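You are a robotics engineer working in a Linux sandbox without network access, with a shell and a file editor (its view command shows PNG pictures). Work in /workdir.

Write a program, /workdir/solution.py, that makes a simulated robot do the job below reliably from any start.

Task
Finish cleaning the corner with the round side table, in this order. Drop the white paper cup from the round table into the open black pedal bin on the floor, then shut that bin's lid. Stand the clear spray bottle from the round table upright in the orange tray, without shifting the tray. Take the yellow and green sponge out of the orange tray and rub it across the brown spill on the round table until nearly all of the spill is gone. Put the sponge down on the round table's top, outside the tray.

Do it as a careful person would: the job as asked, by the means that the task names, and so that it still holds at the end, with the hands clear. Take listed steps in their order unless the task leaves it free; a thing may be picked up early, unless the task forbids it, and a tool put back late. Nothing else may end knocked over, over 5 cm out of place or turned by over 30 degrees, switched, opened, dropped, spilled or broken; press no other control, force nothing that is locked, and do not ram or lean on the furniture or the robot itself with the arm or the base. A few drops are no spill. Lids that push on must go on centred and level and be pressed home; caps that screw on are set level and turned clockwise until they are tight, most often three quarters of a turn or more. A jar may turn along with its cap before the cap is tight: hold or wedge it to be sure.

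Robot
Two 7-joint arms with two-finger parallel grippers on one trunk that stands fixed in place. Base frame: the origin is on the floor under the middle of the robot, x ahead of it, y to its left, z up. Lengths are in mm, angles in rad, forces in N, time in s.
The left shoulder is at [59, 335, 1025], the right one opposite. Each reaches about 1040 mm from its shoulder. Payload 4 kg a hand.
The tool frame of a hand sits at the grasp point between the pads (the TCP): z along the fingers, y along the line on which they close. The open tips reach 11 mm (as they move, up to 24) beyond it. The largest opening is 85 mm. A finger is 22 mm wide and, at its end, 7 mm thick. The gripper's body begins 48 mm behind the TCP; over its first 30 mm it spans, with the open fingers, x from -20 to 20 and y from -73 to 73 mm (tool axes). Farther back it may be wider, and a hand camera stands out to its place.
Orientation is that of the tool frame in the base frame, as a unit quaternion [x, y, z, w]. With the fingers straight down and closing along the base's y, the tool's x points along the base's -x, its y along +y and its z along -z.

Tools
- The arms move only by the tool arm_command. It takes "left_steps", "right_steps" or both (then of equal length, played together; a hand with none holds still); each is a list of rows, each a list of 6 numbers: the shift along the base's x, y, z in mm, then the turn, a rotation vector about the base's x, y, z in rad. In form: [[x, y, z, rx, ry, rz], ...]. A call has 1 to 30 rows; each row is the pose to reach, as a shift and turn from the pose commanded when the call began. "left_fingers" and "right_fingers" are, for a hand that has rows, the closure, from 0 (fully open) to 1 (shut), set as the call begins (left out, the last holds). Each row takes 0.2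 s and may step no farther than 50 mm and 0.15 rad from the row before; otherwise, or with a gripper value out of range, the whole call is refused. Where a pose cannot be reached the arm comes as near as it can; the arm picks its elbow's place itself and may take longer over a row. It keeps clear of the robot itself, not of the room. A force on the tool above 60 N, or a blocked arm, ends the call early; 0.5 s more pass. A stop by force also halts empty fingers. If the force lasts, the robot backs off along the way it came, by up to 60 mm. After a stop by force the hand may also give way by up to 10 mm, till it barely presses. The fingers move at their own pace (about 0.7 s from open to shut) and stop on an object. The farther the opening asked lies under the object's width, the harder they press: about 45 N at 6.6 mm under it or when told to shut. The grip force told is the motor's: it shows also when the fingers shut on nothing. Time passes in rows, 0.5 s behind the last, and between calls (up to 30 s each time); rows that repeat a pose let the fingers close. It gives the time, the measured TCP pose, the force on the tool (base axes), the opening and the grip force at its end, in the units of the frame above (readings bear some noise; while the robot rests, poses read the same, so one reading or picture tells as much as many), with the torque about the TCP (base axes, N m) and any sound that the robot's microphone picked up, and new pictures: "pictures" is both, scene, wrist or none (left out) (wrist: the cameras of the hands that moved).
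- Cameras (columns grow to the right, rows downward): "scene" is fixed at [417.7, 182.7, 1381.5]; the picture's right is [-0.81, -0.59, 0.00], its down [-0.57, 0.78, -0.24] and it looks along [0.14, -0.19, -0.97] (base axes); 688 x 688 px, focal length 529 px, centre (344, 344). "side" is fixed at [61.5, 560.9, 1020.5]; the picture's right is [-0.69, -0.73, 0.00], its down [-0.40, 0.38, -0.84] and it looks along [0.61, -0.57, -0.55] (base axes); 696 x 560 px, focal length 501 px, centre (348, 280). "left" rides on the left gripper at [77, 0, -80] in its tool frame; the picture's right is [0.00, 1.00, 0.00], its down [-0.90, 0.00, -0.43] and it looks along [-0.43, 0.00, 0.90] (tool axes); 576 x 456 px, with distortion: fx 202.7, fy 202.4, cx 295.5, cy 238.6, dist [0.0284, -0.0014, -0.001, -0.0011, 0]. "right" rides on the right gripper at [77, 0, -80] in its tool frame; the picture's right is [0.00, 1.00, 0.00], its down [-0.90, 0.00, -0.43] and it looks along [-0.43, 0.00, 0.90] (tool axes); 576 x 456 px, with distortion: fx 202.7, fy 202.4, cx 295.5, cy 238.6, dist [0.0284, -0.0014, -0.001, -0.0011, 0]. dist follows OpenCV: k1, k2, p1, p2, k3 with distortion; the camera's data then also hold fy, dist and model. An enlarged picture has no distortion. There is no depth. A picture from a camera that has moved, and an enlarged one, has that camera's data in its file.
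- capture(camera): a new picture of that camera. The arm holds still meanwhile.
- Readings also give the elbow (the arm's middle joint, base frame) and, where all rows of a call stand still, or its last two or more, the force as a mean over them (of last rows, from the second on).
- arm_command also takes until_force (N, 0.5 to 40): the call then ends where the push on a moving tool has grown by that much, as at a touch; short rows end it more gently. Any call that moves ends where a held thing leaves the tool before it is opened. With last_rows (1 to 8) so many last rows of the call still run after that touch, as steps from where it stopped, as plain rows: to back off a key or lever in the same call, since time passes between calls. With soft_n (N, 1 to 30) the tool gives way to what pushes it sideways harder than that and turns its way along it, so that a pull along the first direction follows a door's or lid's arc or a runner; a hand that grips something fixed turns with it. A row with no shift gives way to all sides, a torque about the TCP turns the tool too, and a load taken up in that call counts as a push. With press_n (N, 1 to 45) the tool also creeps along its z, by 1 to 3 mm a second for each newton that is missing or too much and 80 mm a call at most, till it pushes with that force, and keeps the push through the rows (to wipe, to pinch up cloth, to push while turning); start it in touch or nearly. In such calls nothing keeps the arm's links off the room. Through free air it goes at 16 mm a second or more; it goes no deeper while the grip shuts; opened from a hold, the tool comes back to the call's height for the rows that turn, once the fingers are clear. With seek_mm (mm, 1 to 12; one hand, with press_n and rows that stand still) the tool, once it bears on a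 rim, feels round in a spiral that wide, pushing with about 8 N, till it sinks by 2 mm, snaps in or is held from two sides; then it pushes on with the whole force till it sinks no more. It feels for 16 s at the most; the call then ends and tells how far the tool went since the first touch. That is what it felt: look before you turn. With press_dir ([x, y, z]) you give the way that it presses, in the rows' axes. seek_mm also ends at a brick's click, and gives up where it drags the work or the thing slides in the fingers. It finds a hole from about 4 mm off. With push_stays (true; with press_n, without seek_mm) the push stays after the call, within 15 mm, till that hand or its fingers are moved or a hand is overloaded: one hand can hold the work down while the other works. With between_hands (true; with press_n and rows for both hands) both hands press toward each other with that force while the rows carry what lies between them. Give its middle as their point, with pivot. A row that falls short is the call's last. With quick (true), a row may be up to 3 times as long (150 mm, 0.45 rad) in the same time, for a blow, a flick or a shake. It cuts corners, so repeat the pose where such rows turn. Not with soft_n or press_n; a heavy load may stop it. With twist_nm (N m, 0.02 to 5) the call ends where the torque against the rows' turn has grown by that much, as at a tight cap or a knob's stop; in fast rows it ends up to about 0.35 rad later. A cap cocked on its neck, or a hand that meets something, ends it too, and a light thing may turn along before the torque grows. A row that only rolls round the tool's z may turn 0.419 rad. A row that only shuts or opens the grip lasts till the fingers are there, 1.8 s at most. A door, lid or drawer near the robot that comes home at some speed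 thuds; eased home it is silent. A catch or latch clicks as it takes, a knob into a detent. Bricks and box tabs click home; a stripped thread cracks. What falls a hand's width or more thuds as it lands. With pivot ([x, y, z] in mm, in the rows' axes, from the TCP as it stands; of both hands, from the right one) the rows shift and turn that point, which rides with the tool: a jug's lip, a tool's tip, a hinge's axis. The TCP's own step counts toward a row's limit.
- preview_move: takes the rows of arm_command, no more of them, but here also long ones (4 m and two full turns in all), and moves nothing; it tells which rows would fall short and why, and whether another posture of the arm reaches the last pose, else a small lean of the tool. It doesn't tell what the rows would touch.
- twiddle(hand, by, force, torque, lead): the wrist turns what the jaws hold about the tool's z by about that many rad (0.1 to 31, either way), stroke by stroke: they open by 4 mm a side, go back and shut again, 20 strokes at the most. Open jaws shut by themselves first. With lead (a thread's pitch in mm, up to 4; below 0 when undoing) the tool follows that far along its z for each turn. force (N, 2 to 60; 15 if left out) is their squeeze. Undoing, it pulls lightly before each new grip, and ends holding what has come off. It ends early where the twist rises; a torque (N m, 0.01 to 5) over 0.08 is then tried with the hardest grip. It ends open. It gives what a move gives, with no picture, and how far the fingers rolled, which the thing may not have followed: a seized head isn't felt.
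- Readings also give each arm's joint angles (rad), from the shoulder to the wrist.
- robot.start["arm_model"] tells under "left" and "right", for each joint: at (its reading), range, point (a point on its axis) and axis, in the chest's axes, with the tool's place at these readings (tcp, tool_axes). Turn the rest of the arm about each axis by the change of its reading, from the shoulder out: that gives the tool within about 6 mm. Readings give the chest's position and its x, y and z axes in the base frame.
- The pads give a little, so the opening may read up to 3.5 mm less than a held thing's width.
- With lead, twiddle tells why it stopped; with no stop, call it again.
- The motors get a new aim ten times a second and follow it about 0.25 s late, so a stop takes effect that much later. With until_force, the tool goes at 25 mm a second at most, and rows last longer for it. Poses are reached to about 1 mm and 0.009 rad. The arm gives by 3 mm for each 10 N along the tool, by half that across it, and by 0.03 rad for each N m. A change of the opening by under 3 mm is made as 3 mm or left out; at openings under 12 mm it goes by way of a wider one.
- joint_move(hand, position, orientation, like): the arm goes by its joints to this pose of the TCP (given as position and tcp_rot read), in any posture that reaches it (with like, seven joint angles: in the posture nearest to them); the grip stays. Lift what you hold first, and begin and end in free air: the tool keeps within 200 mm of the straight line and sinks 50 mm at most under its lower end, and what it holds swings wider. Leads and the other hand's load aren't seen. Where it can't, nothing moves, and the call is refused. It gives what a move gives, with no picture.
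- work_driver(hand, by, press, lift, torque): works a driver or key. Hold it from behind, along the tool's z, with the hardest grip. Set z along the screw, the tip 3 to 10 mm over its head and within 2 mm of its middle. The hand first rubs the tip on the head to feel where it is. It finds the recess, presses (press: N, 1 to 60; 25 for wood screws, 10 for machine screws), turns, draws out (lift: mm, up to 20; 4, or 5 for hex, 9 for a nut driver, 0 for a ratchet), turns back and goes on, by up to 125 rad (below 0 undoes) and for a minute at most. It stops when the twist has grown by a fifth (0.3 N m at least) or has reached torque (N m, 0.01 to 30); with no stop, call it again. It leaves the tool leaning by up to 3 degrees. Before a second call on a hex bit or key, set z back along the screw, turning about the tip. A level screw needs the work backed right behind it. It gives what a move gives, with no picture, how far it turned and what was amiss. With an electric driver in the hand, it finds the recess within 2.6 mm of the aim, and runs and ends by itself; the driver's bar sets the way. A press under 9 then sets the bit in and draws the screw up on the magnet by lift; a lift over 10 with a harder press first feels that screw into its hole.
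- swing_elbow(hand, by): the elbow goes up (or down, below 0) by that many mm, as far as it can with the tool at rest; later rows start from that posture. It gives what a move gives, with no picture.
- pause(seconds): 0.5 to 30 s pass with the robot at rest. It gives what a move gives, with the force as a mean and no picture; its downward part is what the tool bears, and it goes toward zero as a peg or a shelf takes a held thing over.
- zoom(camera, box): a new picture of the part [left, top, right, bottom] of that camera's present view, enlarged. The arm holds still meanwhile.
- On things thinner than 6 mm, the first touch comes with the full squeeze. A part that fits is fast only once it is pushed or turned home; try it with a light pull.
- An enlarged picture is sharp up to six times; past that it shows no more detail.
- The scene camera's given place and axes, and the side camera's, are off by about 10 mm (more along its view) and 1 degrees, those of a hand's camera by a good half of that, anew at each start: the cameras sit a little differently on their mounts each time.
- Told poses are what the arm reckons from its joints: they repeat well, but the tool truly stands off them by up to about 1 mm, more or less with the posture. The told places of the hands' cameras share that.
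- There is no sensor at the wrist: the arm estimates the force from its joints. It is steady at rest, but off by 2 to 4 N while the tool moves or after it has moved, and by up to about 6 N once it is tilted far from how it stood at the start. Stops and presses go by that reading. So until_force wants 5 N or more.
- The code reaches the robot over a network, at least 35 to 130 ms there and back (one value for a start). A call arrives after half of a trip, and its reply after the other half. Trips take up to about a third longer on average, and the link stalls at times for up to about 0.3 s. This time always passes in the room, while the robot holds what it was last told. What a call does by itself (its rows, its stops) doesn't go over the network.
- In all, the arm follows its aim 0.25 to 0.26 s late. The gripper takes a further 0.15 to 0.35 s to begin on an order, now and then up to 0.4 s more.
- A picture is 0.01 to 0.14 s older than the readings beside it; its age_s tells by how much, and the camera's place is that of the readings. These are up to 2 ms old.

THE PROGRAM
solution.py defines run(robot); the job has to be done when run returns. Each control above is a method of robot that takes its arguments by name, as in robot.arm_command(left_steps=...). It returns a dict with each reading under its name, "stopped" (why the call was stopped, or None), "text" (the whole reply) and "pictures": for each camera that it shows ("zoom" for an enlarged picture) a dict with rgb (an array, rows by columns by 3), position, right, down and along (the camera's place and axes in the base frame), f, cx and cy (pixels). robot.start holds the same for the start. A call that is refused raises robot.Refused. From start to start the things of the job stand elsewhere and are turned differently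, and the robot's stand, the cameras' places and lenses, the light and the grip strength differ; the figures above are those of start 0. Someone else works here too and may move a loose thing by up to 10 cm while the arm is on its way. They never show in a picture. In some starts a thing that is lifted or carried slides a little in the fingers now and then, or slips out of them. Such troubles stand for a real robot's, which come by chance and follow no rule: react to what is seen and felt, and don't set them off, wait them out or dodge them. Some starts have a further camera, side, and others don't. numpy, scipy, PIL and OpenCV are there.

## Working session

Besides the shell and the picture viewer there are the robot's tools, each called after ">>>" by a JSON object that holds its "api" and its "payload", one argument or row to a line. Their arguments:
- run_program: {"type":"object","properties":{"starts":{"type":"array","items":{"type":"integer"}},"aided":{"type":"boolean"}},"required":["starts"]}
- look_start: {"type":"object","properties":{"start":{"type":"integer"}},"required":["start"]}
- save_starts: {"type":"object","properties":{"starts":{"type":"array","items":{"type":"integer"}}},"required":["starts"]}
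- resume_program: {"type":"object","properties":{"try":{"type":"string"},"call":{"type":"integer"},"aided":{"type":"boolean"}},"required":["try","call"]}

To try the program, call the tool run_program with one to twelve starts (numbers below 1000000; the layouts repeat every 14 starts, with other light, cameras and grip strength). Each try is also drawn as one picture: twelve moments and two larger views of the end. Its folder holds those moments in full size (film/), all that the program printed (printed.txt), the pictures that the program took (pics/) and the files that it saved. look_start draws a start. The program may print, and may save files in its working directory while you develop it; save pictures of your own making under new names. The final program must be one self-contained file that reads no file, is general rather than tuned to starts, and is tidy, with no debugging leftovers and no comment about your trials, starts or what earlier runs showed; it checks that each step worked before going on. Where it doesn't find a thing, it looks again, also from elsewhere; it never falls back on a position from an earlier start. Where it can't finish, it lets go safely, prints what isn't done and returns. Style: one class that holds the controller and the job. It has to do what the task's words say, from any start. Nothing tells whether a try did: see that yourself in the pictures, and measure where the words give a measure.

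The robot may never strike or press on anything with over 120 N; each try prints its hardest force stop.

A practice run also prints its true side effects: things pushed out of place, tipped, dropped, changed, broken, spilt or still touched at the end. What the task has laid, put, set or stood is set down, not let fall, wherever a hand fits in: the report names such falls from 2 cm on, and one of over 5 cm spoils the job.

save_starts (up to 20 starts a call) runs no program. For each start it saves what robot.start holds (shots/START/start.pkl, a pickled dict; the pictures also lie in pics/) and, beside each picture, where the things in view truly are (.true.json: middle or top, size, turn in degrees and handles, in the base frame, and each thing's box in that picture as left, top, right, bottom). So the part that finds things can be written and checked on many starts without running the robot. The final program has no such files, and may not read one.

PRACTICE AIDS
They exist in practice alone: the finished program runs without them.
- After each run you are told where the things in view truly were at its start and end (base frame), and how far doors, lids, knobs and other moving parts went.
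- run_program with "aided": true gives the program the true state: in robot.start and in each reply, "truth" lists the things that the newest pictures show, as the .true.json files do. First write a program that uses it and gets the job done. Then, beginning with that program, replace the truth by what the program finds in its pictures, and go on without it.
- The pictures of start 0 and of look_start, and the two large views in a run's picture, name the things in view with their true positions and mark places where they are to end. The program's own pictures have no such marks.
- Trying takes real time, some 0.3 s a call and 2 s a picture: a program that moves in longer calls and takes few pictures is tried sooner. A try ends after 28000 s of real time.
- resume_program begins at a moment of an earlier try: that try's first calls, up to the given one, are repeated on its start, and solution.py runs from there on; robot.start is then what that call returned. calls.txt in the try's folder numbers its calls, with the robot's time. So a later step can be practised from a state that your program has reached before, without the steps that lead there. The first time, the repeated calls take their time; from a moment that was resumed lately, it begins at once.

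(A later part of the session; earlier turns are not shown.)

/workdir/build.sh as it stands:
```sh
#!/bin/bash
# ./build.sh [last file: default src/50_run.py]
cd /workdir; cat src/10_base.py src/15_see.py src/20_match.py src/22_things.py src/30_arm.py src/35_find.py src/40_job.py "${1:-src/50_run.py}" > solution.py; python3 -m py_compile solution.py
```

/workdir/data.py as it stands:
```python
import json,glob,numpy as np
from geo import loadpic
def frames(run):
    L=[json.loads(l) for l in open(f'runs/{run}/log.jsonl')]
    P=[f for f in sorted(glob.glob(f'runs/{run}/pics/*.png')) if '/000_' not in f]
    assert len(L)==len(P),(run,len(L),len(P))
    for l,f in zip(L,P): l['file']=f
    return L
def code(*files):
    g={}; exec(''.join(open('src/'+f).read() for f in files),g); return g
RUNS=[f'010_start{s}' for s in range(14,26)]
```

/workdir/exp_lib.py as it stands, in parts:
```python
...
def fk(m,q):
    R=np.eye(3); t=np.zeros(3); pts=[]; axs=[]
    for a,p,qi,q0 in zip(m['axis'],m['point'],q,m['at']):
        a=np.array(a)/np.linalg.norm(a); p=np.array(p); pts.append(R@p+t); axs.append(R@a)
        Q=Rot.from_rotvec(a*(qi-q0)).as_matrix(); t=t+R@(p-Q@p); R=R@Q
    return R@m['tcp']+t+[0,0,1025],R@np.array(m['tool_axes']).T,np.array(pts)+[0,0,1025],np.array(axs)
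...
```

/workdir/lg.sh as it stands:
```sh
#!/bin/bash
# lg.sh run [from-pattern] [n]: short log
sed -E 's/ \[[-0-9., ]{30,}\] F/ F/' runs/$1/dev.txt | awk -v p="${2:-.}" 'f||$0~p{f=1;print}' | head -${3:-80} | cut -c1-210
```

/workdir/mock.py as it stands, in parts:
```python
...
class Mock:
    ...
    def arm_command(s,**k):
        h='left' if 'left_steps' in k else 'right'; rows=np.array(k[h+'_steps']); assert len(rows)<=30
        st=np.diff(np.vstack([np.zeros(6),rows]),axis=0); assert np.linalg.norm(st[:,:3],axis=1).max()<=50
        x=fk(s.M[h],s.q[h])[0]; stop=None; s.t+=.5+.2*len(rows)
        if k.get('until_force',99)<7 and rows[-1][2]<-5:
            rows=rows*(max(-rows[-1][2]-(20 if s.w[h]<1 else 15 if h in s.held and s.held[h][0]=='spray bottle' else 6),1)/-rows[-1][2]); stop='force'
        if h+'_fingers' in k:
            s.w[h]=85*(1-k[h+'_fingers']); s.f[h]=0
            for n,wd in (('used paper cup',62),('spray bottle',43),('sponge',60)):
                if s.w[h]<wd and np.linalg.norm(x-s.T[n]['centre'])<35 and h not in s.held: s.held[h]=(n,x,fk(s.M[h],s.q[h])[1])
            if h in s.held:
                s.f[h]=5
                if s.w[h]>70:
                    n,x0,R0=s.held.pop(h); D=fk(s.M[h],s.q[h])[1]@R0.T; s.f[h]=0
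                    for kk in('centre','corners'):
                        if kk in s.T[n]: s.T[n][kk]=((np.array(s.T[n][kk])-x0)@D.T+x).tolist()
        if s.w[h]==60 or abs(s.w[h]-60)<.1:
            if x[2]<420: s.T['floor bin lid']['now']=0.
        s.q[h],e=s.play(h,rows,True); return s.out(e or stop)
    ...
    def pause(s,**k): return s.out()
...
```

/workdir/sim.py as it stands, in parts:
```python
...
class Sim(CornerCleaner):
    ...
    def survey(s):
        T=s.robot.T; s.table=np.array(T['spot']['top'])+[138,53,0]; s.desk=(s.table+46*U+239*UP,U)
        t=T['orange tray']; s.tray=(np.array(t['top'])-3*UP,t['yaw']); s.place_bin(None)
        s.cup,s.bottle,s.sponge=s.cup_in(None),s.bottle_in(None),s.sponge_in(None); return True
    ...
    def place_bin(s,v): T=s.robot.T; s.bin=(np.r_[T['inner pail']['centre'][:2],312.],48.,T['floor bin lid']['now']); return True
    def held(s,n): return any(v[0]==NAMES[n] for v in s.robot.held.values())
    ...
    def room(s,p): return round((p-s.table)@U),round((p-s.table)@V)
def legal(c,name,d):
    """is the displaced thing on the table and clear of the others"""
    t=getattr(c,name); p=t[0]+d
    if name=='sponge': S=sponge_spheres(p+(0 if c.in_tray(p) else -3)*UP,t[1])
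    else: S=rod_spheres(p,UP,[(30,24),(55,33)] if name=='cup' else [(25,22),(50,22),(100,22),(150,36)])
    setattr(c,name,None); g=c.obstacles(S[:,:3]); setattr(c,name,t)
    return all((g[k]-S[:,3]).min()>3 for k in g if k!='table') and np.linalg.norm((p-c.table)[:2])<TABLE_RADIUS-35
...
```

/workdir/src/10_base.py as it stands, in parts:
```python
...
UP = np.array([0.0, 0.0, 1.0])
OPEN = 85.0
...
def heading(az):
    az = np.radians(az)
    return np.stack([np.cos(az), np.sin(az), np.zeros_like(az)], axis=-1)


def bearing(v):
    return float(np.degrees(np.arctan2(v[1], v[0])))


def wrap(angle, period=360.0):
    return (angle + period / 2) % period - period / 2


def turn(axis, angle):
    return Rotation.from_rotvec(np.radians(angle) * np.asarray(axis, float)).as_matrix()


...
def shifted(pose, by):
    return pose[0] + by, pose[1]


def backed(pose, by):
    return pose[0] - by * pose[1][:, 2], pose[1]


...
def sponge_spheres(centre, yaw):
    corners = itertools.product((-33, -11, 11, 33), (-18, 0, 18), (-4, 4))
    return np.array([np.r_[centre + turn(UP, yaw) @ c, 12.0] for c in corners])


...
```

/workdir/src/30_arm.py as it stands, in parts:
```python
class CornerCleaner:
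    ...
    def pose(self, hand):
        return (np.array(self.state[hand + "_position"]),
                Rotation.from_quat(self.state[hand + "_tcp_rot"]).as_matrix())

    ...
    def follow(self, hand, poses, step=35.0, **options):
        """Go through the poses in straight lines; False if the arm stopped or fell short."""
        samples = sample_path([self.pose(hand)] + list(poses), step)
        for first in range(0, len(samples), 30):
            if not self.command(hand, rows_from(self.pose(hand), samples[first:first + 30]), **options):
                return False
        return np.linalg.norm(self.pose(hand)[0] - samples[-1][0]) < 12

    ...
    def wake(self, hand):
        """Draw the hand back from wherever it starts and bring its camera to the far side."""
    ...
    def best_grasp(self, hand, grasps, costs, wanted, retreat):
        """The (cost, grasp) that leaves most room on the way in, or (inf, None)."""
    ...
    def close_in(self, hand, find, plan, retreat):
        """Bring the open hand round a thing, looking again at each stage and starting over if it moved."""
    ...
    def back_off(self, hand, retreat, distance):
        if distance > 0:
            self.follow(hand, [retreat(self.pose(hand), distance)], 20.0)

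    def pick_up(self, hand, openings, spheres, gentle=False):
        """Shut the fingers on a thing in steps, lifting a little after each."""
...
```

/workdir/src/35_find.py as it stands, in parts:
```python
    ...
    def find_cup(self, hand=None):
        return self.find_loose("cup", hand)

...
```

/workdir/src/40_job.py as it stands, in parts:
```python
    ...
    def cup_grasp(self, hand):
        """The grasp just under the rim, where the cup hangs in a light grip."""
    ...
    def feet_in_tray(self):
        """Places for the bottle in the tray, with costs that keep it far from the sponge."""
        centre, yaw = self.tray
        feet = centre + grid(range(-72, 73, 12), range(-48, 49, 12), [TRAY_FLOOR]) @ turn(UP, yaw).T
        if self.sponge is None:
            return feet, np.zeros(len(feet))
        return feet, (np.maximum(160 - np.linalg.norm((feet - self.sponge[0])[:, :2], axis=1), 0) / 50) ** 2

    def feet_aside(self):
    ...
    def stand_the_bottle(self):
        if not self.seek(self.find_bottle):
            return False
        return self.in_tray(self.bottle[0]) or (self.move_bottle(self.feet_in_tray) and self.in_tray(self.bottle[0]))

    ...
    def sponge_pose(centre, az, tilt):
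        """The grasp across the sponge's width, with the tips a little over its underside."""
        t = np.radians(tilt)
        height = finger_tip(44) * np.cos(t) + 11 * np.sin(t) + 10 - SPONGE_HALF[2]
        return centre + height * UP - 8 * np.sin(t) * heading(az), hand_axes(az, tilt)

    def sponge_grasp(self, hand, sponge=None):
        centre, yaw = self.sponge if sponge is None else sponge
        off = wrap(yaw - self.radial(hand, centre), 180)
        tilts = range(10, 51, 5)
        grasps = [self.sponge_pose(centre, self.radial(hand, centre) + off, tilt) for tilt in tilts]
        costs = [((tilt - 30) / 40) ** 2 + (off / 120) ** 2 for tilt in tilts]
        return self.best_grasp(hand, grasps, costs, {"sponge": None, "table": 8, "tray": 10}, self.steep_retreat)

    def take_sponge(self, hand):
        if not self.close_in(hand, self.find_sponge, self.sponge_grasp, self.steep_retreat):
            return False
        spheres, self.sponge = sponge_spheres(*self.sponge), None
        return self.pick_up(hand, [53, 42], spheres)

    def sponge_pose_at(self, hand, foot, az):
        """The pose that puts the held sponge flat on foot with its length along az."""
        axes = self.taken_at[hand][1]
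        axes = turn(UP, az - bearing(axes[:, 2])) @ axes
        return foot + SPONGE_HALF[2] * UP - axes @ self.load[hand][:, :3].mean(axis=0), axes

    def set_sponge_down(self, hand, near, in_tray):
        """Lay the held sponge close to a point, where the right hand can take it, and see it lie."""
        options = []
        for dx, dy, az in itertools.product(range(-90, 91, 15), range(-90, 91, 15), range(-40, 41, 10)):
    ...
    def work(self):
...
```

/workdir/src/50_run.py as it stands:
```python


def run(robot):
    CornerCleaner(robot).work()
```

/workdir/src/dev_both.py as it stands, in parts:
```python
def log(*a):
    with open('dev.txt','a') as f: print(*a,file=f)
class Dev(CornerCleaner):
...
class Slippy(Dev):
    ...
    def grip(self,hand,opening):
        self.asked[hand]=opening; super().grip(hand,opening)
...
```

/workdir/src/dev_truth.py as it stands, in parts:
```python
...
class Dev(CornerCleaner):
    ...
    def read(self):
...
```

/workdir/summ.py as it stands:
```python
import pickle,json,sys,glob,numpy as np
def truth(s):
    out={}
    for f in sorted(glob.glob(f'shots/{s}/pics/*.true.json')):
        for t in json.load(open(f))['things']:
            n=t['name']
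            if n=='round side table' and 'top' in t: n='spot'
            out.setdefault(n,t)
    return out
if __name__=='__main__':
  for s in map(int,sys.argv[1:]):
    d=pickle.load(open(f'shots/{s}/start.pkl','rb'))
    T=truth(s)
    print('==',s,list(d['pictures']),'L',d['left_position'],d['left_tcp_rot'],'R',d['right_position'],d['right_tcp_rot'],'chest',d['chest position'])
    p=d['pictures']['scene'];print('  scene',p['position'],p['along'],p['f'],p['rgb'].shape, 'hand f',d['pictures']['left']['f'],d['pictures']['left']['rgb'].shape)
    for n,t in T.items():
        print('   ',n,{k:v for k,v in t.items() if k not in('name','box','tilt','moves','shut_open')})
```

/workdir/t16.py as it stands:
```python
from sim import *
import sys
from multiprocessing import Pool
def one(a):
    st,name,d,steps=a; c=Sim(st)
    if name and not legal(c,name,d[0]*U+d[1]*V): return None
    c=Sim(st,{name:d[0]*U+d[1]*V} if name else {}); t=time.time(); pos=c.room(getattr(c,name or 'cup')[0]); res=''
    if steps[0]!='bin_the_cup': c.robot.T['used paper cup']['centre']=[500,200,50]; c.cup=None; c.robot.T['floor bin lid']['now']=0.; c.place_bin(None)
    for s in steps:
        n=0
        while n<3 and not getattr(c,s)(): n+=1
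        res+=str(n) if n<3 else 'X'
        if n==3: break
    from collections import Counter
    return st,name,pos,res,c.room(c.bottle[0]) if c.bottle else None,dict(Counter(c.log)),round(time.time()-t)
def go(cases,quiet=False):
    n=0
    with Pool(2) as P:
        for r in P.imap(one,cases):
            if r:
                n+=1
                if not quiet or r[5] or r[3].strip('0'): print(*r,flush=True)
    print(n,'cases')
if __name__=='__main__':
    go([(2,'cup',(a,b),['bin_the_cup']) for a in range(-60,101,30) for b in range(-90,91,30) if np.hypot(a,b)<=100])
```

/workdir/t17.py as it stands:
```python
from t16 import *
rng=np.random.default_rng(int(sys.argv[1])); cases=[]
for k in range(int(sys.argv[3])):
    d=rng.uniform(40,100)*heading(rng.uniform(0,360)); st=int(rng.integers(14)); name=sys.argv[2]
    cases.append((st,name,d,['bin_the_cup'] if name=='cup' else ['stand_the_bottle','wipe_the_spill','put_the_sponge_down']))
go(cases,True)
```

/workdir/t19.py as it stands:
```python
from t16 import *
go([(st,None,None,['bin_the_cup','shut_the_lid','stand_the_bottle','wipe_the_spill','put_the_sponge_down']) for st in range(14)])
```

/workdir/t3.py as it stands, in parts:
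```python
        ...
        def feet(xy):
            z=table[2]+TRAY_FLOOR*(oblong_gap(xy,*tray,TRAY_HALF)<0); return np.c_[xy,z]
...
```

```bash
cd /workdir; cp src/40_job.py old/40_job_before_skew.py; python3 - <<'E'
p='src/40_job.py'; s=open(p).read()
def sub(a,b):
    global s
    assert s.count(a)==1,a; s=s.replace(a,b)
def between(a,b,new):
    global s
    i=s.index(a); j=s.index(b,i); s=s[:i]+new+s[j:]
between("    def sponge_grasp(self","    def sponge_pose_at",'''    def sponge_grasp(self, hand, sponge=None):
        """The best grasp on the sponge, askew or off its middle if need be; of a given sponge, only a square one."""
        centre, yaw = sponge or self.sponge
        radial = self.radial(hand, centre)
        off = wrap(yaw - radial, 180)
        liberties = ([0], [0], [0]) if sponge else ((0, -12, 12, -24, 24), (0, -20), (0, -7, 7))
        grasps, costs = [], []
        for tilt, skew, along, across in itertools.product(range(10, 51, 5), *liberties):
            if abs(skew) / 3 + abs(across) < 12:
                az = radial + off + skew
                grasps.append(self.sponge_pose(centre + turn(UP, radial + off) @ [along, across, 0], az, tilt))
                costs.append(((tilt - 30) / 40) ** 2 + (off / 120) ** 2 + abs(skew) / 16 + (abs(along) + 2 * abs(across)) / 30)
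        return self.best_grasp(hand, grasps, costs, {"sponge": None, "table": 8, "tray": 10}, self.steep_retreat)

    def take_sponge(self, hand):
        if not self.close_in(hand, self.find_sponge, self.sponge_grasp, self.steep_retreat):
            return False
        (position, axes), centre = self.pose(hand), self.sponge[0]
        between_pads = centre - ((centre - position) @ axes[:, 1]) * axes[:, 1]
        self.sponge = None
        return self.pick_up(hand, [53, 42], sponge_spheres(between_pads, bearing(axes[:, 2])))

''')
open(p,'w').write(s)
p='mock.py'; s=open(p).read()
sub("np.linalg.norm(x-s.T[n]['centre'])<35 and h not in s.held: s.held[h]=(n,x,fk(s.M[h],s.q[h])[1])","""np.linalg.norm(x-s.T[n]['centre'])<45 and h not in s.held:
                    R=fk(s.M[h],s.q[h])[1]; s.held[h]=(n,x,R)
                    if n=='sponge':
                        c=np.array(s.T[n]['centre']); y=R[:,1]; c=c-((c-x)@y)*y; a=np.cross(y,[0,0,1.]); s.T[n]['centre']=c.tolist(); s.T[n]['corners']=[(c+45*i*a+30*j*y).tolist() for i,j in((-1,-1),(1,-1),(1,1),(-1,1))]""")
open(p,'w').write(s)
E
time python3 t17.py 0 sponge 100
```

```text
10 sponge (-94, 67) 0X (-162, 145) {} 1
5 sponge (-72, 97) 0X (-182, 51) {} 1
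11 sponge (-98, 94) 0X (-182, 51) {} 1
12 sponge (-67, 76) 0X (-182, 51) {} 1
0 sponge (-69, 85) 0X (-182, 51) {} 1
12 sponge (-85, 109) 0X (-182, 51) {} 1
0 sponge (-78, 132) 0X (-182, 51) {} 1
11 sponge (-134, 37) 0X (-21, 115) {} 1
8 sponge (-69, 121) 0X (-182, 51) {} 1
10 sponge (-83, 67) 0X (-162, 145) {} 1
1 sponge (-75, 129) 0X (-182, 51) {} 1
7 sponge (-86, 98) 0X (-182, 51) {} 1
1 sponge (-86, 78) 0X (-162, 145) {} 1
11 sponge (-91, 91) 0X (-182, 51) {} 1
35 cases
real	1m8.364s
user	2m13.451s
sys	0m0.494s
```

```bash
cd /workdir; python3 - <<'E'
p='src/40_job.py'; s=open(p).read()
def sub(a,b):
    global s
    assert s.count(a)==1,a; s=s.replace(a,b)
sub('''        return feet, (np.maximum(160 - np.linalg.norm((feet - self.sponge[0])[:, :2], axis=1), 0) / 50) ** 2
''','''        approach = self.sponge[0] - np.arange(0, 200, 10)[:, None] * heading(bearing(self.sponge[0]) - 15)
        return feet, (np.maximum(160 - KDTree(approach[:, :2]).query(feet[:, :2])[0], 0) / 50) ** 2
''')
sub("with costs that keep it far from the sponge.","with costs that keep it off the hands' way to the sponge.")
open(p,'w').write(s)
E
time python3 t17.py 0 sponge 100
```

```text
10 sponge (-94, 67) 0X (-162, 145) {} 1
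12 sponge (-67, 76) 0X (-162, 145) {} 1
0 sponge (-69, 85) 0X (-162, 145) {} 1
11 sponge (-134, 37) 0X (-21, 115) {} 1
10 sponge (-83, 67) 0X (-162, 145) {} 1
1 sponge (-86, 78) 0X (-162, 145) {} 1
35 cases
real	1m25.426s
user	2m48.794s
sys	0m0.533s
```

```bash
cd /workdir; cat > t20.py <<'E'
from sim import *
from multiprocessing import Pool
from collections import Counter
def one(a):
    st,d=a; c=Sim(st); c.robot.T['used paper cup']['centre']=[500,200,50]; c.cup=None; c.robot.T['floor bin lid']['now']=0.; c.place_bin(None)
    if not legal(c,'sponge',d): return None
    c.stand_the_bottle()
    if not legal(c,'sponge',d): return None
    T=c.robot.T['sponge']
    for k in('centre','corners'): T[k]=(np.array(T[k])+d).tolist()
    pos=c.room(np.array(T['centre'])); res=''
    for s in ('wipe_the_spill','put_the_sponge_down'):
        n=0
        while n<3 and not getattr(c,s)(): n+=1
        res+=str(n) if n<3 else 'X'
        if n==3: break
    return st,pos,res,c.room(c.bottle[0]),dict(Counter(c.log))
rng=np.random.default_rng(3); n=0
with Pool(2) as P:
    for r in P.imap(one,[(int(rng.integers(14)),rng.uniform(30,100)*heading(rng.uniform(0,360))) for k in range(150)]):
        if r:
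            n+=1
            if r[2]!='00' or r[4]: print(*r)
print(n)
E
time python3 t20.py; python3 t19.py
```

```text
0 (-100, 30) X (-21, 115) {}
7 (-145, 39) X (-21, 115) {}
9 (-117, 33) X (-21, 115) {}
6 (-151, 42) X (-21, 115) {}
0 (-141, 37) X (-21, 115) {}
48
0 None (-195, -134) 00000 (-21, 115) {} 7
1 None (-178, -143) 00000 (-21, 115) {} 7
2 None (25, -132) 00000 (-21, 115) {} 7
3 None (-196, -120) 00000 (-21, 115) {} 6
4 None (-213, -112) 00000 (-21, 115) {} 7
5 None (-197, -129) 00000 (-21, 115) {} 7
6 None (-180, -128) 00000 (-21, 115) {} 7
7 None (-190, -127) 00000 (-21, 115) {} 7
8 None (-192, -132) 00000 (-21, 115) {} 7
9 None (-173, -170) 00000 (-21, 115) {} 7
10 None (-173, -148) 00000 (-21, 115) {} 7
11 None (-197, -129) 00000 (-21, 115) {} 7
12 None (-195, -126) 00000 (-21, 115) {} 6
13 None (-213, -112) 00000 (-21, 115) {} 6
14 cases
real	2m3.622s
user	4m2.394s
sys	0m0.787s
```

```bash
cd /workdir; cat src/dev_log.py > src/dev_both.py; cat >> src/dev_both.py <<'E'

class Forced(Dev):
    """practice only: takes the sponge askew and off its middle"""
    def sponge_grasp(self,hand,sponge=None):
        if sponge: return super().sponge_grasp(hand,sponge)
        k=int(abs(sum(self.robot.start['left_position']))*10)
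        skew,along,across={'left':[(24,0,0),(12,-20,7),(24,-20,0),(12,0,-7)],'right':[(12,-20,-7),(24,0,0),(-12,0,7),(24,-20,0)]}[hand][k%4]
        if hand=='right' and abs(wrap(self.sponge[1]-self.radial(hand,self.sponge[0]),180))>55: return np.inf,None
        centre,yaw=self.sponge; radial=self.radial(hand,centre); off=wrap(yaw-radial,180); tilts=range(10,51,5)
        g=[self.sponge_pose(centre+turn(UP,radial+off)@[along,across,0],radial+off+skew,t) for t in tilts]
        r=self.best_grasp(hand,g,[((t-30)/40)**2 for t in tilts],{"sponge": None, "table": 8, "tray": 10}, self.steep_retreat)
        log('   forced',hand,True,skew,along,across,r[0])
        return r if r[1] is not None else super().sponge_grasp(hand)
def run(robot):
    Forced(robot).work()
E
./build.sh src/dev_both.py; python3 -c "import solution"
```

```text
(no output)
```

>>> {"api": "run_program", "payload": {
  "starts": [100,103,104,105,108]
}}

```text
start 100: the program ran to its end; ended at 293 s after 177 calls; force stops 0; side effects: none; picture: runs/018_start100/film.png
truly, at the start (base frame, mm): used paper cup middle [772.0, -243.0, 556.0], turned -127.0 degrees; inner pail middle [571.0, 260.0, 173.0], turned -42.0 degrees; floor bin lid middle [688.0, 390.0, 427.0], turned to 98.0 degrees (shut 0.0, open 98.0); spray bottle middle [707.0, -297.0, 593.0], turned -45.0 degrees; orange tray top [835.0, 0.0, 524.0], turned -57.0 degrees; sponge middle [802.0, 50.0, 540.0]; round side table top [710.0, -185.0, 521.0], turned -45.0 degrees; spray head middle [701.0, -291.0, 618.0], turned -45.0 degrees; clear spray bottle trigger middle [689.0, -278.0, 672.0], turned to -0.0 degrees (shut 0.0, open 20.0); plastic tray middle [835.0, 0.0, 543.0], turned -57.0 degrees
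truly, at the end (base frame, mm): used paper cup middle [541.0, 289.0, 79.0], turned 31.0 degrees; inner pail middle [572.0, 260.0, 173.0], turned -42.0 degrees; floor bin lid middle [585.0, 275.0, 331.0], turned to -0.0 degrees (shut 0.0, open 98.0); spray bottle middle [834.0, -87.0, 596.0], turned -27.0 degrees; orange tray top [835.0, 0.0, 524.0], turned -57.0 degrees; sponge middle [708.0, -177.0, 537.0]; round side table top [710.0, -185.0, 521.0], turned -45.0 degrees
truly, parts that move: floor bin lid turns from 0 (shut) to 98 (open) degrees: 98 at the start, -0 to 98 on the way, -0 at the end; clear spray bottle trigger turns from 0 (shut) to 20 (open) degrees: -0 at the start, -0 to -0 on the way, -0 at the end; floor bin pail handle turns from 0 (shut) to 180 (open) degrees: -0 at the start, -0 to -0 on the way, -0 at the end; floor bin pedal turns from 0 (shut) to 10 (open) degrees: -0 at the start, -0 to -0 on the way, -0 at the end
The corner is clean.

start 103: the program ran to its end; ended at 248 s after 153 calls; force stops 0; side effects: none; picture: runs/018_start103/film.png
truly, at the start (base frame, mm): used paper cup middle [547.0, -155.0, 556.0], turned -146.0 degrees; inner pail middle [501.0, 190.0, 173.0], turned -42.0 degrees; floor bin lid middle [617.0, 319.0, 427.0], turned to 98.0 degrees (shut 0.0, open 98.0); spray bottle middle [636.0, -368.0, 593.0], turned -45.0 degrees; orange tray top [764.0, -71.0, 524.0], turned -57.0 degrees; sponge middle [732.0, -21.0, 540.0]; round side table top [639.0, -256.0, 521.0], turned -45.0 degrees; spray head middle [630.0, -362.0, 618.0], turned -45.0 degrees; plastic tray middle [764.0, -71.0, 543.0], turned -57.0 degrees; round side table middle [777.0, -203.0, 261.0], turned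 -45.0 degrees
truly, at the end (base frame, mm): used paper cup middle [533.0, 217.0, 79.0], turned -55.0 degrees; inner pail middle [501.0, 190.0, 173.0], turned -42.0 degrees; floor bin lid middle [514.0, 204.0, 331.0], turned to -0.0 degrees (shut 0.0, open 98.0); spray bottle middle [764.0, -160.0, 596.0], turned -22.0 degrees; orange tray top [764.0, -71.0, 524.0], turned -57.0 degrees; sponge middle [638.0, -250.0, 537.0]; round side table top [639.0, -256.0, 521.0], turned -45.0 degrees
truly, parts that move: floor bin lid turns from 0 (shut) to 98 (open) degrees: 98 at the start, -0 to 98 on the way, -0 at the end; clear spray bottle trigger turns from 0 (shut) to 20 (open) degrees: -0 at the start, -0 to -0 on the way, -0 at the end; floor bin pail handle turns from 0 (shut) to 180 (open) degrees: -0 at the start, -0 to -0 on the way, -0 at the end; floor bin pedal turns from 0 (shut) to 10 (open) degrees: -0 at the start, -0 to -0 on the way, -0 at the end
The corner is clean.

start 104: the program ran to its end; ended at 251 s after 149 calls; force stops 0; side effects: none; picture: runs/018_start104/film.png
truly, at the start (base frame, mm): used paper cup middle [559.0, -95.0, 556.0], turned 17.0 degrees; inner pail middle [501.0, 260.0, 173.0], turned -42.0 degrees; floor bin lid middle [617.0, 390.0, 427.0], turned to 98.0 degrees (shut 0.0, open 98.0); spray bottle middle [637.0, -297.0, 593.0], turned -45.0 degrees; orange tray top [764.0, 0.0, 524.0], turned -57.0 degrees; sponge middle [732.0, 50.0, 540.0]; round side table top [639.0, -185.0, 521.0], turned -45.0 degrees; clear spray bottle trigger middle [618.0, -278.0, 672.0], turned to -0.0 degrees (shut 0.0, open 20.0); spray head middle [630.0, -291.0, 618.0], turned -45.0 degrees;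 plastic tray middle [764.0, 0.0, 543.0], turned -57.0 degrees
truly, at the end (base frame, mm): used paper cup middle [539.0, 282.0, 79.0], turned 100.0 degrees; inner pail middle [501.0, 260.0, 173.0], turned -42.0 degrees; floor bin lid middle [514.0, 275.0, 331.0], turned to -0.0 degrees (shut 0.0, open 98.0); spray bottle middle [842.0, -37.0, 596.0], turned -24.0 degrees; orange tray top [765.0, 0.0, 524.0], turned -57.0 degrees; sponge middle [639.0, -177.0, 537.0]; round side table top [639.0, -185.0, 521.0], turned -45.0 degrees
truly, parts that move: floor bin lid turns from 0 (shut) to 98 (open) degrees: 98 at the start, -0 to 98 on the way, -0 at the end; clear spray bottle trigger turns from 0 (shut) to 20 (open) degrees: -0 at the start, -0 to -0 on the way, -0 at the end; floor bin pail handle turns from 0 (shut) to 180 (open) degrees: -0 at the start, -0 to -0 on the way, -0 at the end; floor bin pedal turns from 0 (shut) to 10 (open) degrees: -0 at the start, -0 to -0 on the way, -0 at the end
The corner is clean.

start 105: the program ran to its end; ended at 291 s after 425 calls; force stops 0; side effects: litter cup on the floor; picture: runs/018_start105/film.png
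truly, at the start (base frame, mm): used paper cup middle [589.0, -193.0, 556.0], turned 142.0 degrees; inner pail middle [536.0, 154.0, 173.0], turned -42.0 degrees; floor bin lid middle [653.0, 284.0, 427.0], turned to 98.0 degrees (shut 0.0, open 98.0); spray bottle middle [672.0, -403.0, 593.0], turned -45.0 degrees; orange tray top [800.0, -106.0, 524.0], turned -57.0 degrees; sponge middle [767.0, -56.0, 540.0]; round side table top [675.0, -291.0, 521.0], turned -45.0 degrees; clear spray bottle trigger middle [653.0, -384.0, 672.0], turned to -0.0 degrees (shut 0.0, open 20.0); spray head middle [666.0, -397.0, 618.0], turned -45.0 degrees; plastic tray middle [800.0, -106.0, 543.0], turned -57.0 degrees
truly, at the end (base frame, mm): used paper cup middle [446.0, -240.0, 35.0], turned 53.0 degrees; inner pail middle [536.0, 154.0, 173.0], turned -42.0 degrees; floor bin lid middle [653.0, 284.0, 427.0], turned to 98.0 degrees (shut 0.0, open 98.0); spray bottle middle [672.0, -403.0, 593.0], turned -45.0 degrees; orange tray top [800.0, -106.0, 524.0], turned -57.0 degrees; sponge middle [767.0, -56.0, 540.0]; round side table top [675.0, -291.0, 521.0], turned -45.0 degrees; clear spray bottle trigger middle [653.0, -384.0, 672.0], turned to -0.0 degrees (shut 0.0, open 20.0); spray head middle [666.0, -397.0, 618.0], turned -45.0 degrees
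truly, parts that move: floor bin lid turns from 0 (shut) to 98 (open) degrees: 98 at the start, 98 to 98 on the way, 98 at the end; clear spray bottle trigger turns from 0 (shut) to 20 (open) degrees: -0 at the start, -0 to -0 on the way, -0 at the end; floor bin pail handle turns from 0 (shut) to 180 (open) degrees: -0 at the start, -0 to -0 on the way, -0 at the end; floor bin pedal turns from 0 (shut) to 10 (open) degrees: -0 at the start, -0 to -0 on the way, -0 at the end
Not done: dropping the cup into the bin; shutting the bin's lid; standing the bottle in the tray; wiping up the spill; putting the sponge down on the table

start 108: the program ran to its end; ended at 403 s after 261 calls; force stops 0; side effects: none; picture: runs/018_start108/film.png
truly, at the start (base frame, mm): used paper cup middle [550.0, -114.0, 556.0], turned -143.0 degrees; inner pail middle [501.0, 260.0, 173.0], turned -42.0 degrees; floor bin lid middle [617.0, 390.0, 427.0], turned to 98.0 degrees (shut 0.0, open 98.0); spray bottle middle [637.0, -297.0, 593.0], turned -45.0 degrees; orange tray top [764.0, 0.0, 524.0], turned -57.0 degrees; sponge middle [732.0, 50.0, 540.0]; round side table top [639.0, -185.0, 521.0], turned -45.0 degrees; clear spray bottle trigger middle [618.0, -278.0, 672.0], turned to -0.0 degrees (shut 0.0, open 20.0); spray head middle [630.0, -291.0, 618.0], turned -45.0 degrees; plastic tray middle [764.0, 0.0, 543.0], turned -57.0 degrees; round side table middle [777.0, -132.0, 261.0], turned -45.0 degrees
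truly, at the end (base frame, mm): used paper cup middle [529.0, 289.0, 79.0], turned -70.0 degrees; inner pail middle [501.0, 260.0, 173.0], turned -42.0 degrees; floor bin lid middle [514.0, 275.0, 331.0], turned to -0.0 degrees (shut 0.0, open 98.0); spray bottle middle [841.0, -34.0, 596.0], turned -14.0 degrees; orange tray top [765.0, 0.0, 524.0], turned -57.0 degrees; sponge middle [639.0, -178.0, 537.0]; round side table top [639.0, -185.0, 521.0], turned -45.0 degrees
truly, parts that move: floor bin lid turns from 0 (shut) to 98 (open) degrees: 98 at the start, -0 to 98 on the way, -0 at the end; clear spray bottle trigger turns from 0 (shut) to 20 (open) degrees: -0 at the start, -0 to -0 on the way, -0 at the end; floor bin pail handle turns from 0 (shut) to 180 (open) degrees: -0 at the start, -0 to -0 on the way, -0 at the end; floor bin pedal turns from 0 (shut) to 10 (open) degrees: -0 at the start, -0 to -0 on the way, -0 at the end
Not done: wiping up the spill
```

```bash
cd /workdir; python3 an.py 018 | cut -c1-700; ./lg.sh 018_start105 "STEP survey" 32 | cut -c1-190;  ./lg.sh 018_start108 "STEP stand" 60 | grep -v forced | cut -c1-150
```

```text
start100 miss:find_table/None; miss:find_cup/None; spill[1922,1922]; slip@216.6(w41.6 0.0); FAIL:wipe_the_spill; spill[1922,1922]; spill[0,1922]
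start103 miss:find_cup/None; spill[1920,1920]; spill[0,1920]
start104 miss:find_cup/None; spill[1929,1929]; spill[0,1929]
start105 slip@67.9(w58.8 0.0); heard@67.9:travel/travel/carry; miss:find_cup/None; miss:cup_in_bin/None; miss:cup_in_bin/left; travel:left; miss:cup_in_bin/right; travel:right; miss:cup_in_bin/None; FAIL:bin_the_cup; miss:find_cup/None; miss:find_cup/left; miss:find_cup/left; miss:find_cup/right; miss:find_cup/right; miss:find_cup/None; miss:cup_in_bin/None; miss:cup_in_bin/left; travel:left; miss:cup_in_bin/right; travel:right; miss:cup_in_bin/None; FAIL:bin_the_cup; miss:find_cup/None; miss:find_cup/left; miss:find_cup/left; miss:find_cup/right; miss:find_cup/right; miss:find_cup/None; miss:cup_in_bin/None; miss:cup_in_bin/left; travel:left; miss:cup_in_bin/right; travel:right; miss:cup_in
  no sheet list index out of range
start108 miss:find_cup/None; spill[1939,1939]; spill[178,1939]; spill[175,1939]; spill[175,1939]; FAIL:wipe_the_spill; spill[175,1939]; spill[175,1939]; spill[175,1939]; FAIL:wipe_the_spill; spill[175,1939]; spill[175,1939]; spill[175,1939]; FAIL:wipe_the_spill; spill[175,1939]; spill[175,1939]; spill[175,1939]; FAIL:wipe_the_spill; spill[175,1939]; spill[175,1939]; spill[175,1939]; FAIL:wipe_the_spill
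STEP survey True
   find_cup None True [[589.6, -192.1, 521.0], [0.0, 0.0, 1.0]]
r 52.4 9 travel/travel/close_in [ 528 -216  690] F [0.9, 0.2, -0.2] w 85.0 0.0 
   find_cup right True [[590.2, -192.5, 521.0], [0.0, 0.0, 1.0]]
r 55.8 5 close_in/bin_the_cup [ 555 -199  639] F [0.6, 0.3, 0.3] w 85.0 0.1 
   find_cup right True [[591.0, -192.8, 521.0], [0.0, 0.0, 1.0]]
r 58.9 3 close_in/bin_the_cup [ 574 -195  609] F [0.0, 0.0, 0.5] w 85.0 0.1 
   find_cup right True [[590.5, -192.4, 521.0], [0.0, 0.0, 1.0]]
r 61.2 3 close_in/bin_the_cup [ 590 -193  577] F [-0.1, -0.2, 0.4] w 85.0 0.2 
   find_cup right True [[590.3, -193.1, 521.0], [0.0, 0.0, 1.0]]
r 62.9 1 grip/pick_up/bin_the_cup [ 590 -193  578] F [-0.5, -0.4, 2.4] w 59.1 2.9 
r 66.0 2 pick_up/bin_the_cup [ 591 -192  590] F [1.2, -0.5, -1.2] w 61.6 0.6 
r 67.9 18 travel/travel/carry [ 486 -212  604] F [-0.3, 0.2, -0.7] w 58.8 0.0 ['heard: thud', 'stopped in row 5 (right hand): the held thing left the tool; the commanded pose is now the meas
TRAVEL FAILED right [536. 153. 397.] stopped in row 5 (right hand): the held thing left the tool; the commanded pose is now the measured one
r 71.2 13 travel/travel/carry [536 152 397] F [0.7, -0.9, 0.6] w 58.8 0.1 
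   find_bin right True [[536.6, 155.6, 312.0], 48.1, 97.6]
r 72.7 1 grip/let_go/bin_the_cup [536 153 398] F [-0.3, -1.7, 0.0] w 85.0 0.2 
r 74.4 5 back_off/let_go/bin_the_cup [505 120 475] F [-0.3, -1.6, 0.3] w 85.0 0.1 
r 79.8 19 travel/travel/rest [ 370 -400  840] F [-0.3, -1.0, 0.1] w 85.0 0.0 
   find_cup None False None
   cup_in_bin None False [[536.6, 155.6, 312.0], 48.1, 97.6]
l 83.6 13 travel/travel/seek [327 370 622] F [0.6, -1.0, -0.2] w 85.0 0.0 
   cup_in_bin left False [[536.6, 155.6, 312.0], 48.1, 97.6]
TRAVEL FAILED left [237. 133. 622.] None
l 89.6 13 travel/travel/rest [371 400 840] F [1.0, -0.5, -1.1] w 85.0 0.0 
r 92.8 12 travel/travel/seek [ 438 -127  623] F [0.0, -1.6, 1.2] w 85.0 0.0 
   cup_in_bin right False [[536.6, 155.6, 312.0], 48.1, 97.6]
TRAVEL FAILED right [256.  50. 622.] None
r 98.9 14 travel/travel/rest [ 369 -400  840] F [0.3, -0.2, 0.1] w 85.0 0.0 
   cup_in_bin None False [[536.6, 155.6, 312.0], 48.1, 97.6]
STEP bin_the_cup False
   find_cup None False None
STEP stand_the_bottle True
   find_spill None True [1939, 1939]
   find_sponge None True [[733.7, 50.3, 540.0], -44.9]
l 159.1 15 travel/travel/close_in [703  62 686] F [-1.0, 1.0, 1.0] w 84.8 0.0 
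   find_sponge left True [[735.0, 51.2, 540.0], -45.0]
l 162.6 5 close_in/take_sponge/fetch_sponge [716  59 627] F [-1.5, -0.2, 0.9] w 84.8 0.0 
   find_sponge left True [[735.4, 51.2, 540.0], -44.8]
l 165.6 3 close_in/take_sponge/fetch_sponge [724  54 592] F [-2.3, 1.3, 0.7] w 84.8 0.1 
   find_sponge left True [[735.2, 51.0, 540.0], -44.9]
l 168.0 3 close_in/take_sponge/fetch_sponge [732  53 557] F [-1.7, 0.9, 1.0] w 84.8 0.3 
   find_sponge left True [[734.2, 51.3, 540.0], -41.7]
l 169.6 1 grip/pick_up/take_sponge [732  52 559] F [-2.5, 1.2, 4.6] w 54.0 4.4 
l 170.4 1 pick_up/take_sponge/fetch_sponge [732  53 563] F [-1.7, 0.8, 0.6] w 54.0 4.0 
l 171.8 1 grip/pick_up/take_sponge [732  52 564] F [-1.4, -0.9, 3.4] w 43.2 6.6 
l 172.6 1 pick_up/take_sponge/fetch_sponge [732  53 569] F [-1.9, 0.9, -0.4] w 42.8 5.6 
l 175.9 8 travel/travel/carry [747  48 570] F [-2.2, 0.7, -0.2] w 42.8 4.9 
l 177.3 3 lower/set_sponge_down/fetch_sponge [748  47 565] F [-1.8, 1.3, 2.9] w 43.2 5.9 ['stopped in row 3 (left hand): the force on the tool changed
l 179.2 1 grip/let_go/set_sponge_down [747  48 563] F [-1.9, 1.1, -0.4] w 85.2 0.0 
l 180.8 5 back_off/let_go/set_sponge_down [728  39 652] F [-1.9, 0.1, -1.2] w 85.2 0.0 
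   find_sponge left True [[750.2, 53.1, 540.0], 12.2]
l 185.3 16 travel/travel/rest [371 400 840] F [0.1, 0.2, -0.3] w 85.2 0.0 
r 189.5 17 travel/travel/close_in [702  28 685] F [-0.7, -1.2, 0.3] w 85.2 0.0 
   find_sponge right True [[750.7, 52.9, 540.0], 11.4]
r 192.8 5 close_in/take_sponge/fetch_sponge [714  34 626] F [-0.7, -0.7, 1.9] w 85.2 0.1 
   find_sponge right True [[750.9, 52.7, 540.0], 12.3]
r 195.1 3 close_in/take_sponge/fetch_sponge [722  37 592] F [-1.1, 0.0, 0.1] w 85.2 0.0 
   find_sponge right True [[751.3, 52.7, 540.0], 12.5]
r 197.5 3 close_in/take_sponge/fetch_sponge [729  40 558] F [-2.3, 0.3, 1.8] w 85.2 0.1 
   find_sponge right True [[751.4, 52.6, 540.0], 12.9]
r 199.1 1 grip/pick_up/take_sponge [729  40 559] F [-0.7, 0.1, 2.4] w 54.0 3.8 
r 199.9 1 pick_up/take_sponge/fetch_sponge [730  39 563] F [-1.4, -0.9, -0.9] w 54.0 2.9 
r 201.3 1 grip/pick_up/take_sponge [730  40 565] F [-1.9, -1.5, 2.2] w 42.8 5.3 
r 202.1 1 pick_up/take_sponge/fetch_sponge [729  40 570] F [-2.1, -1.0, 0.5] w 42.4 4.6 
r 208.0 21 travel/travel/carry [ 653 -235  567] F [-0.8, -0.1, 0.9] w 42.4 4.2 
r 209.3 3 lower/rub/wipe_the_spill [ 654 -235  560] F [-1.3, -0.1, 2.2] w 42.8 5.5 ['stopped in row 3 (right hand): the force on the tool changed by a
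r 213.9 20 rub/wipe_the_spill [ 653 -231  553] F [-4.9, 2.3, 8.6] w 43.2 7.3 
r 214.9 2 rub/wipe_the_spill [ 653 -236  565] F [-1.7, -1.6, 0.1] w 42.4 4.3 
r 217.5 8 travel/travel/carry [ 584 -256  567] F [0.1, -2.0, 0.3] w 42.4 4.4 
r 218.8 3 lower/rub/wipe_the_spill [ 585 -255  560] F [-2.9, -1.0, 2.8] w 42.8 6.1 ['stopped in row 3 (right hand): the force on the tool changed by a
r 223.0 18 rub/wipe_the_spill [ 584 -251  554] F [-1.2, 3.2, 7.9] w 43.2 7.2 
r 224.0 2 rub/wipe_the_spill [ 584 -256  566] F [-1.8, -1.0, 0.0] w 42.4 3.5 
r 226.2 7 travel/travel/carry [ 674 -219  567] F [-0.3, -1.5, 0.6] w 42.4 4.0 
r 227.5 3 lower/rub/wipe_the_spill [ 674 -218  561] F [-1.2, -2.4, 2.2] w 42.8 5.3 ['stopped in row 3 (right hand): the force on the tool changed by a
r 230.9 14 rub/wipe_the_spill [ 674 -213  554] F [-2.6, 2.9, 7.8] w 43.2 6.7 
r 231.9 2 rub/wipe_the_spill [ 674 -219  566] F [0.3, -2.9, -1.3] w 42.4 5.0 
r 234.9 11 travel/travel/carry [ 470 -221  651] F [-0.6, -0.7, 1.9] w 42.4 4.2 
   find_spill right True [178, 1939]
r 237.5 7 travel/travel/carry [ 570 -249  566] F [-0.5, -0.6, 0.8] w 42.4 4.3 
r 238.7 3 lower/rub/wipe_the_spill [ 572 -249  562] F [-0.6, -0.8, 3.7] w 42.8 5.4 ['stopped in row 3 (right hand): the force on the tool changed by a
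```

```bash
cd /workdir; ./lg.sh 018_start100 "STEP stand" 60 | grep -v forced | grep -B7 -A3 "held thing" | cut -c1-150; cat src/dev_log.py > src/dev_both.py; cat >> src/dev_both.py <<'E'

def run(robot):
    c=Dev(robot); h='right'
    for a in c.arms: c.wake(a)
    c.survey(); U,V=heading(-45.),heading(45.); out=open('cyc.txt','w')
    def note(tag):
        s=c.state; print(f"{tag}{s[h+'_grip_width']}/{s[h+'_grasp_force']}"+('!' if 'left the tool' in (s['stopped'] or '') else '')+('T' if 'thud' in s['text'] else ''),end=' ',file=out,flush=True)
    for k in range(10):
        if k==0:
            if not c.close_in(h,c.find_cup,c.cup_grasp,backed): break
        else:
            if not c.find_cup(h): print('GONE',file=out); break
            g=c.cup_grasp(h)[1]
            if g is None: break
            c.follow(h,[backed(g,45)],20.); c.find_cup(h); c.follow(h,[c.cup_grasp(h)[1]],14.)
        start=c.pose(h); c.grip(h,58); note('g'); c.state=robot.pause(seconds=1.5); note('p')
        c.follow(h,[shifted(start,12*UP)],8.); note('l')
        for u in (-70,-150,-70,-150,-110):
            goal=(np.r_[(c.table+u*U-135*V)[:2],start[0][2]+22],start[1])
            c.follow(h,[goal],35.); note('')
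        c.follow(h,[(np.r_[c.pose(h)[0][:2],start[0][2]+1],start[1])],8.); note('d')
        here=c.pose(h); c.cup=(np.r_[here[0][:2],521.],UP); c.grip(h,OPEN); c.back_off(h,backed,90); c.find_cup(h)
        print('off',np.linalg.norm((c.cup[0]-here[0])[:2]).round(),file=out,flush=True)
E
./build.sh src/dev_both.py; python3 -c "import solution"
```

```text
   find_sponge right True [[791.9, 38.7, 540.0], 9.3]
r 209.9 3 close_in/take_sponge/fetch_sponge [785  45 557] F [-0.3, -1.7, 1.8] w 85.2 0.1 
   find_sponge right True [[792.3, 37.9, 540.0], 9.4]
r 211.6 1 grip/pick_up/take_sponge [786  46 560] F [-1.1, -2.2, 3.6] w 54.8 4.5 
r 212.4 1 pick_up/take_sponge/fetch_sponge [786  46 564] F [-0.6, -1.6, 1.4] w 54.5 2.9 
r 213.8 1 grip/pick_up/take_sponge [786  47 565] F [-1.0, -1.1, 3.5] w 43.2 4.8 
r 214.6 1 pick_up/take_sponge/fetch_sponge [785  46 569] F [-1.9, -1.4, 0.3] w 42.8 4.4 
r 216.6 22 travel/travel/carry [749  27 628] F [-0.1, -1.0, -1.0] w 41.6 0.0 ['stopped in row 4 (right hand): the held thing left the tool; the comman
TRAVEL FAILED right [ 734. -225.  566.] stopped in row 4 (right hand): the held thing left the tool; the commanded pose is now the measured one
STEP wipe_the_spill False
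   find_spill None True [1922, 1922]
r 219.7 1 grip/let_go/withdraw [749  27 627] F [-0.4, -1.0, -0.4] w 84.8 0.0 
```

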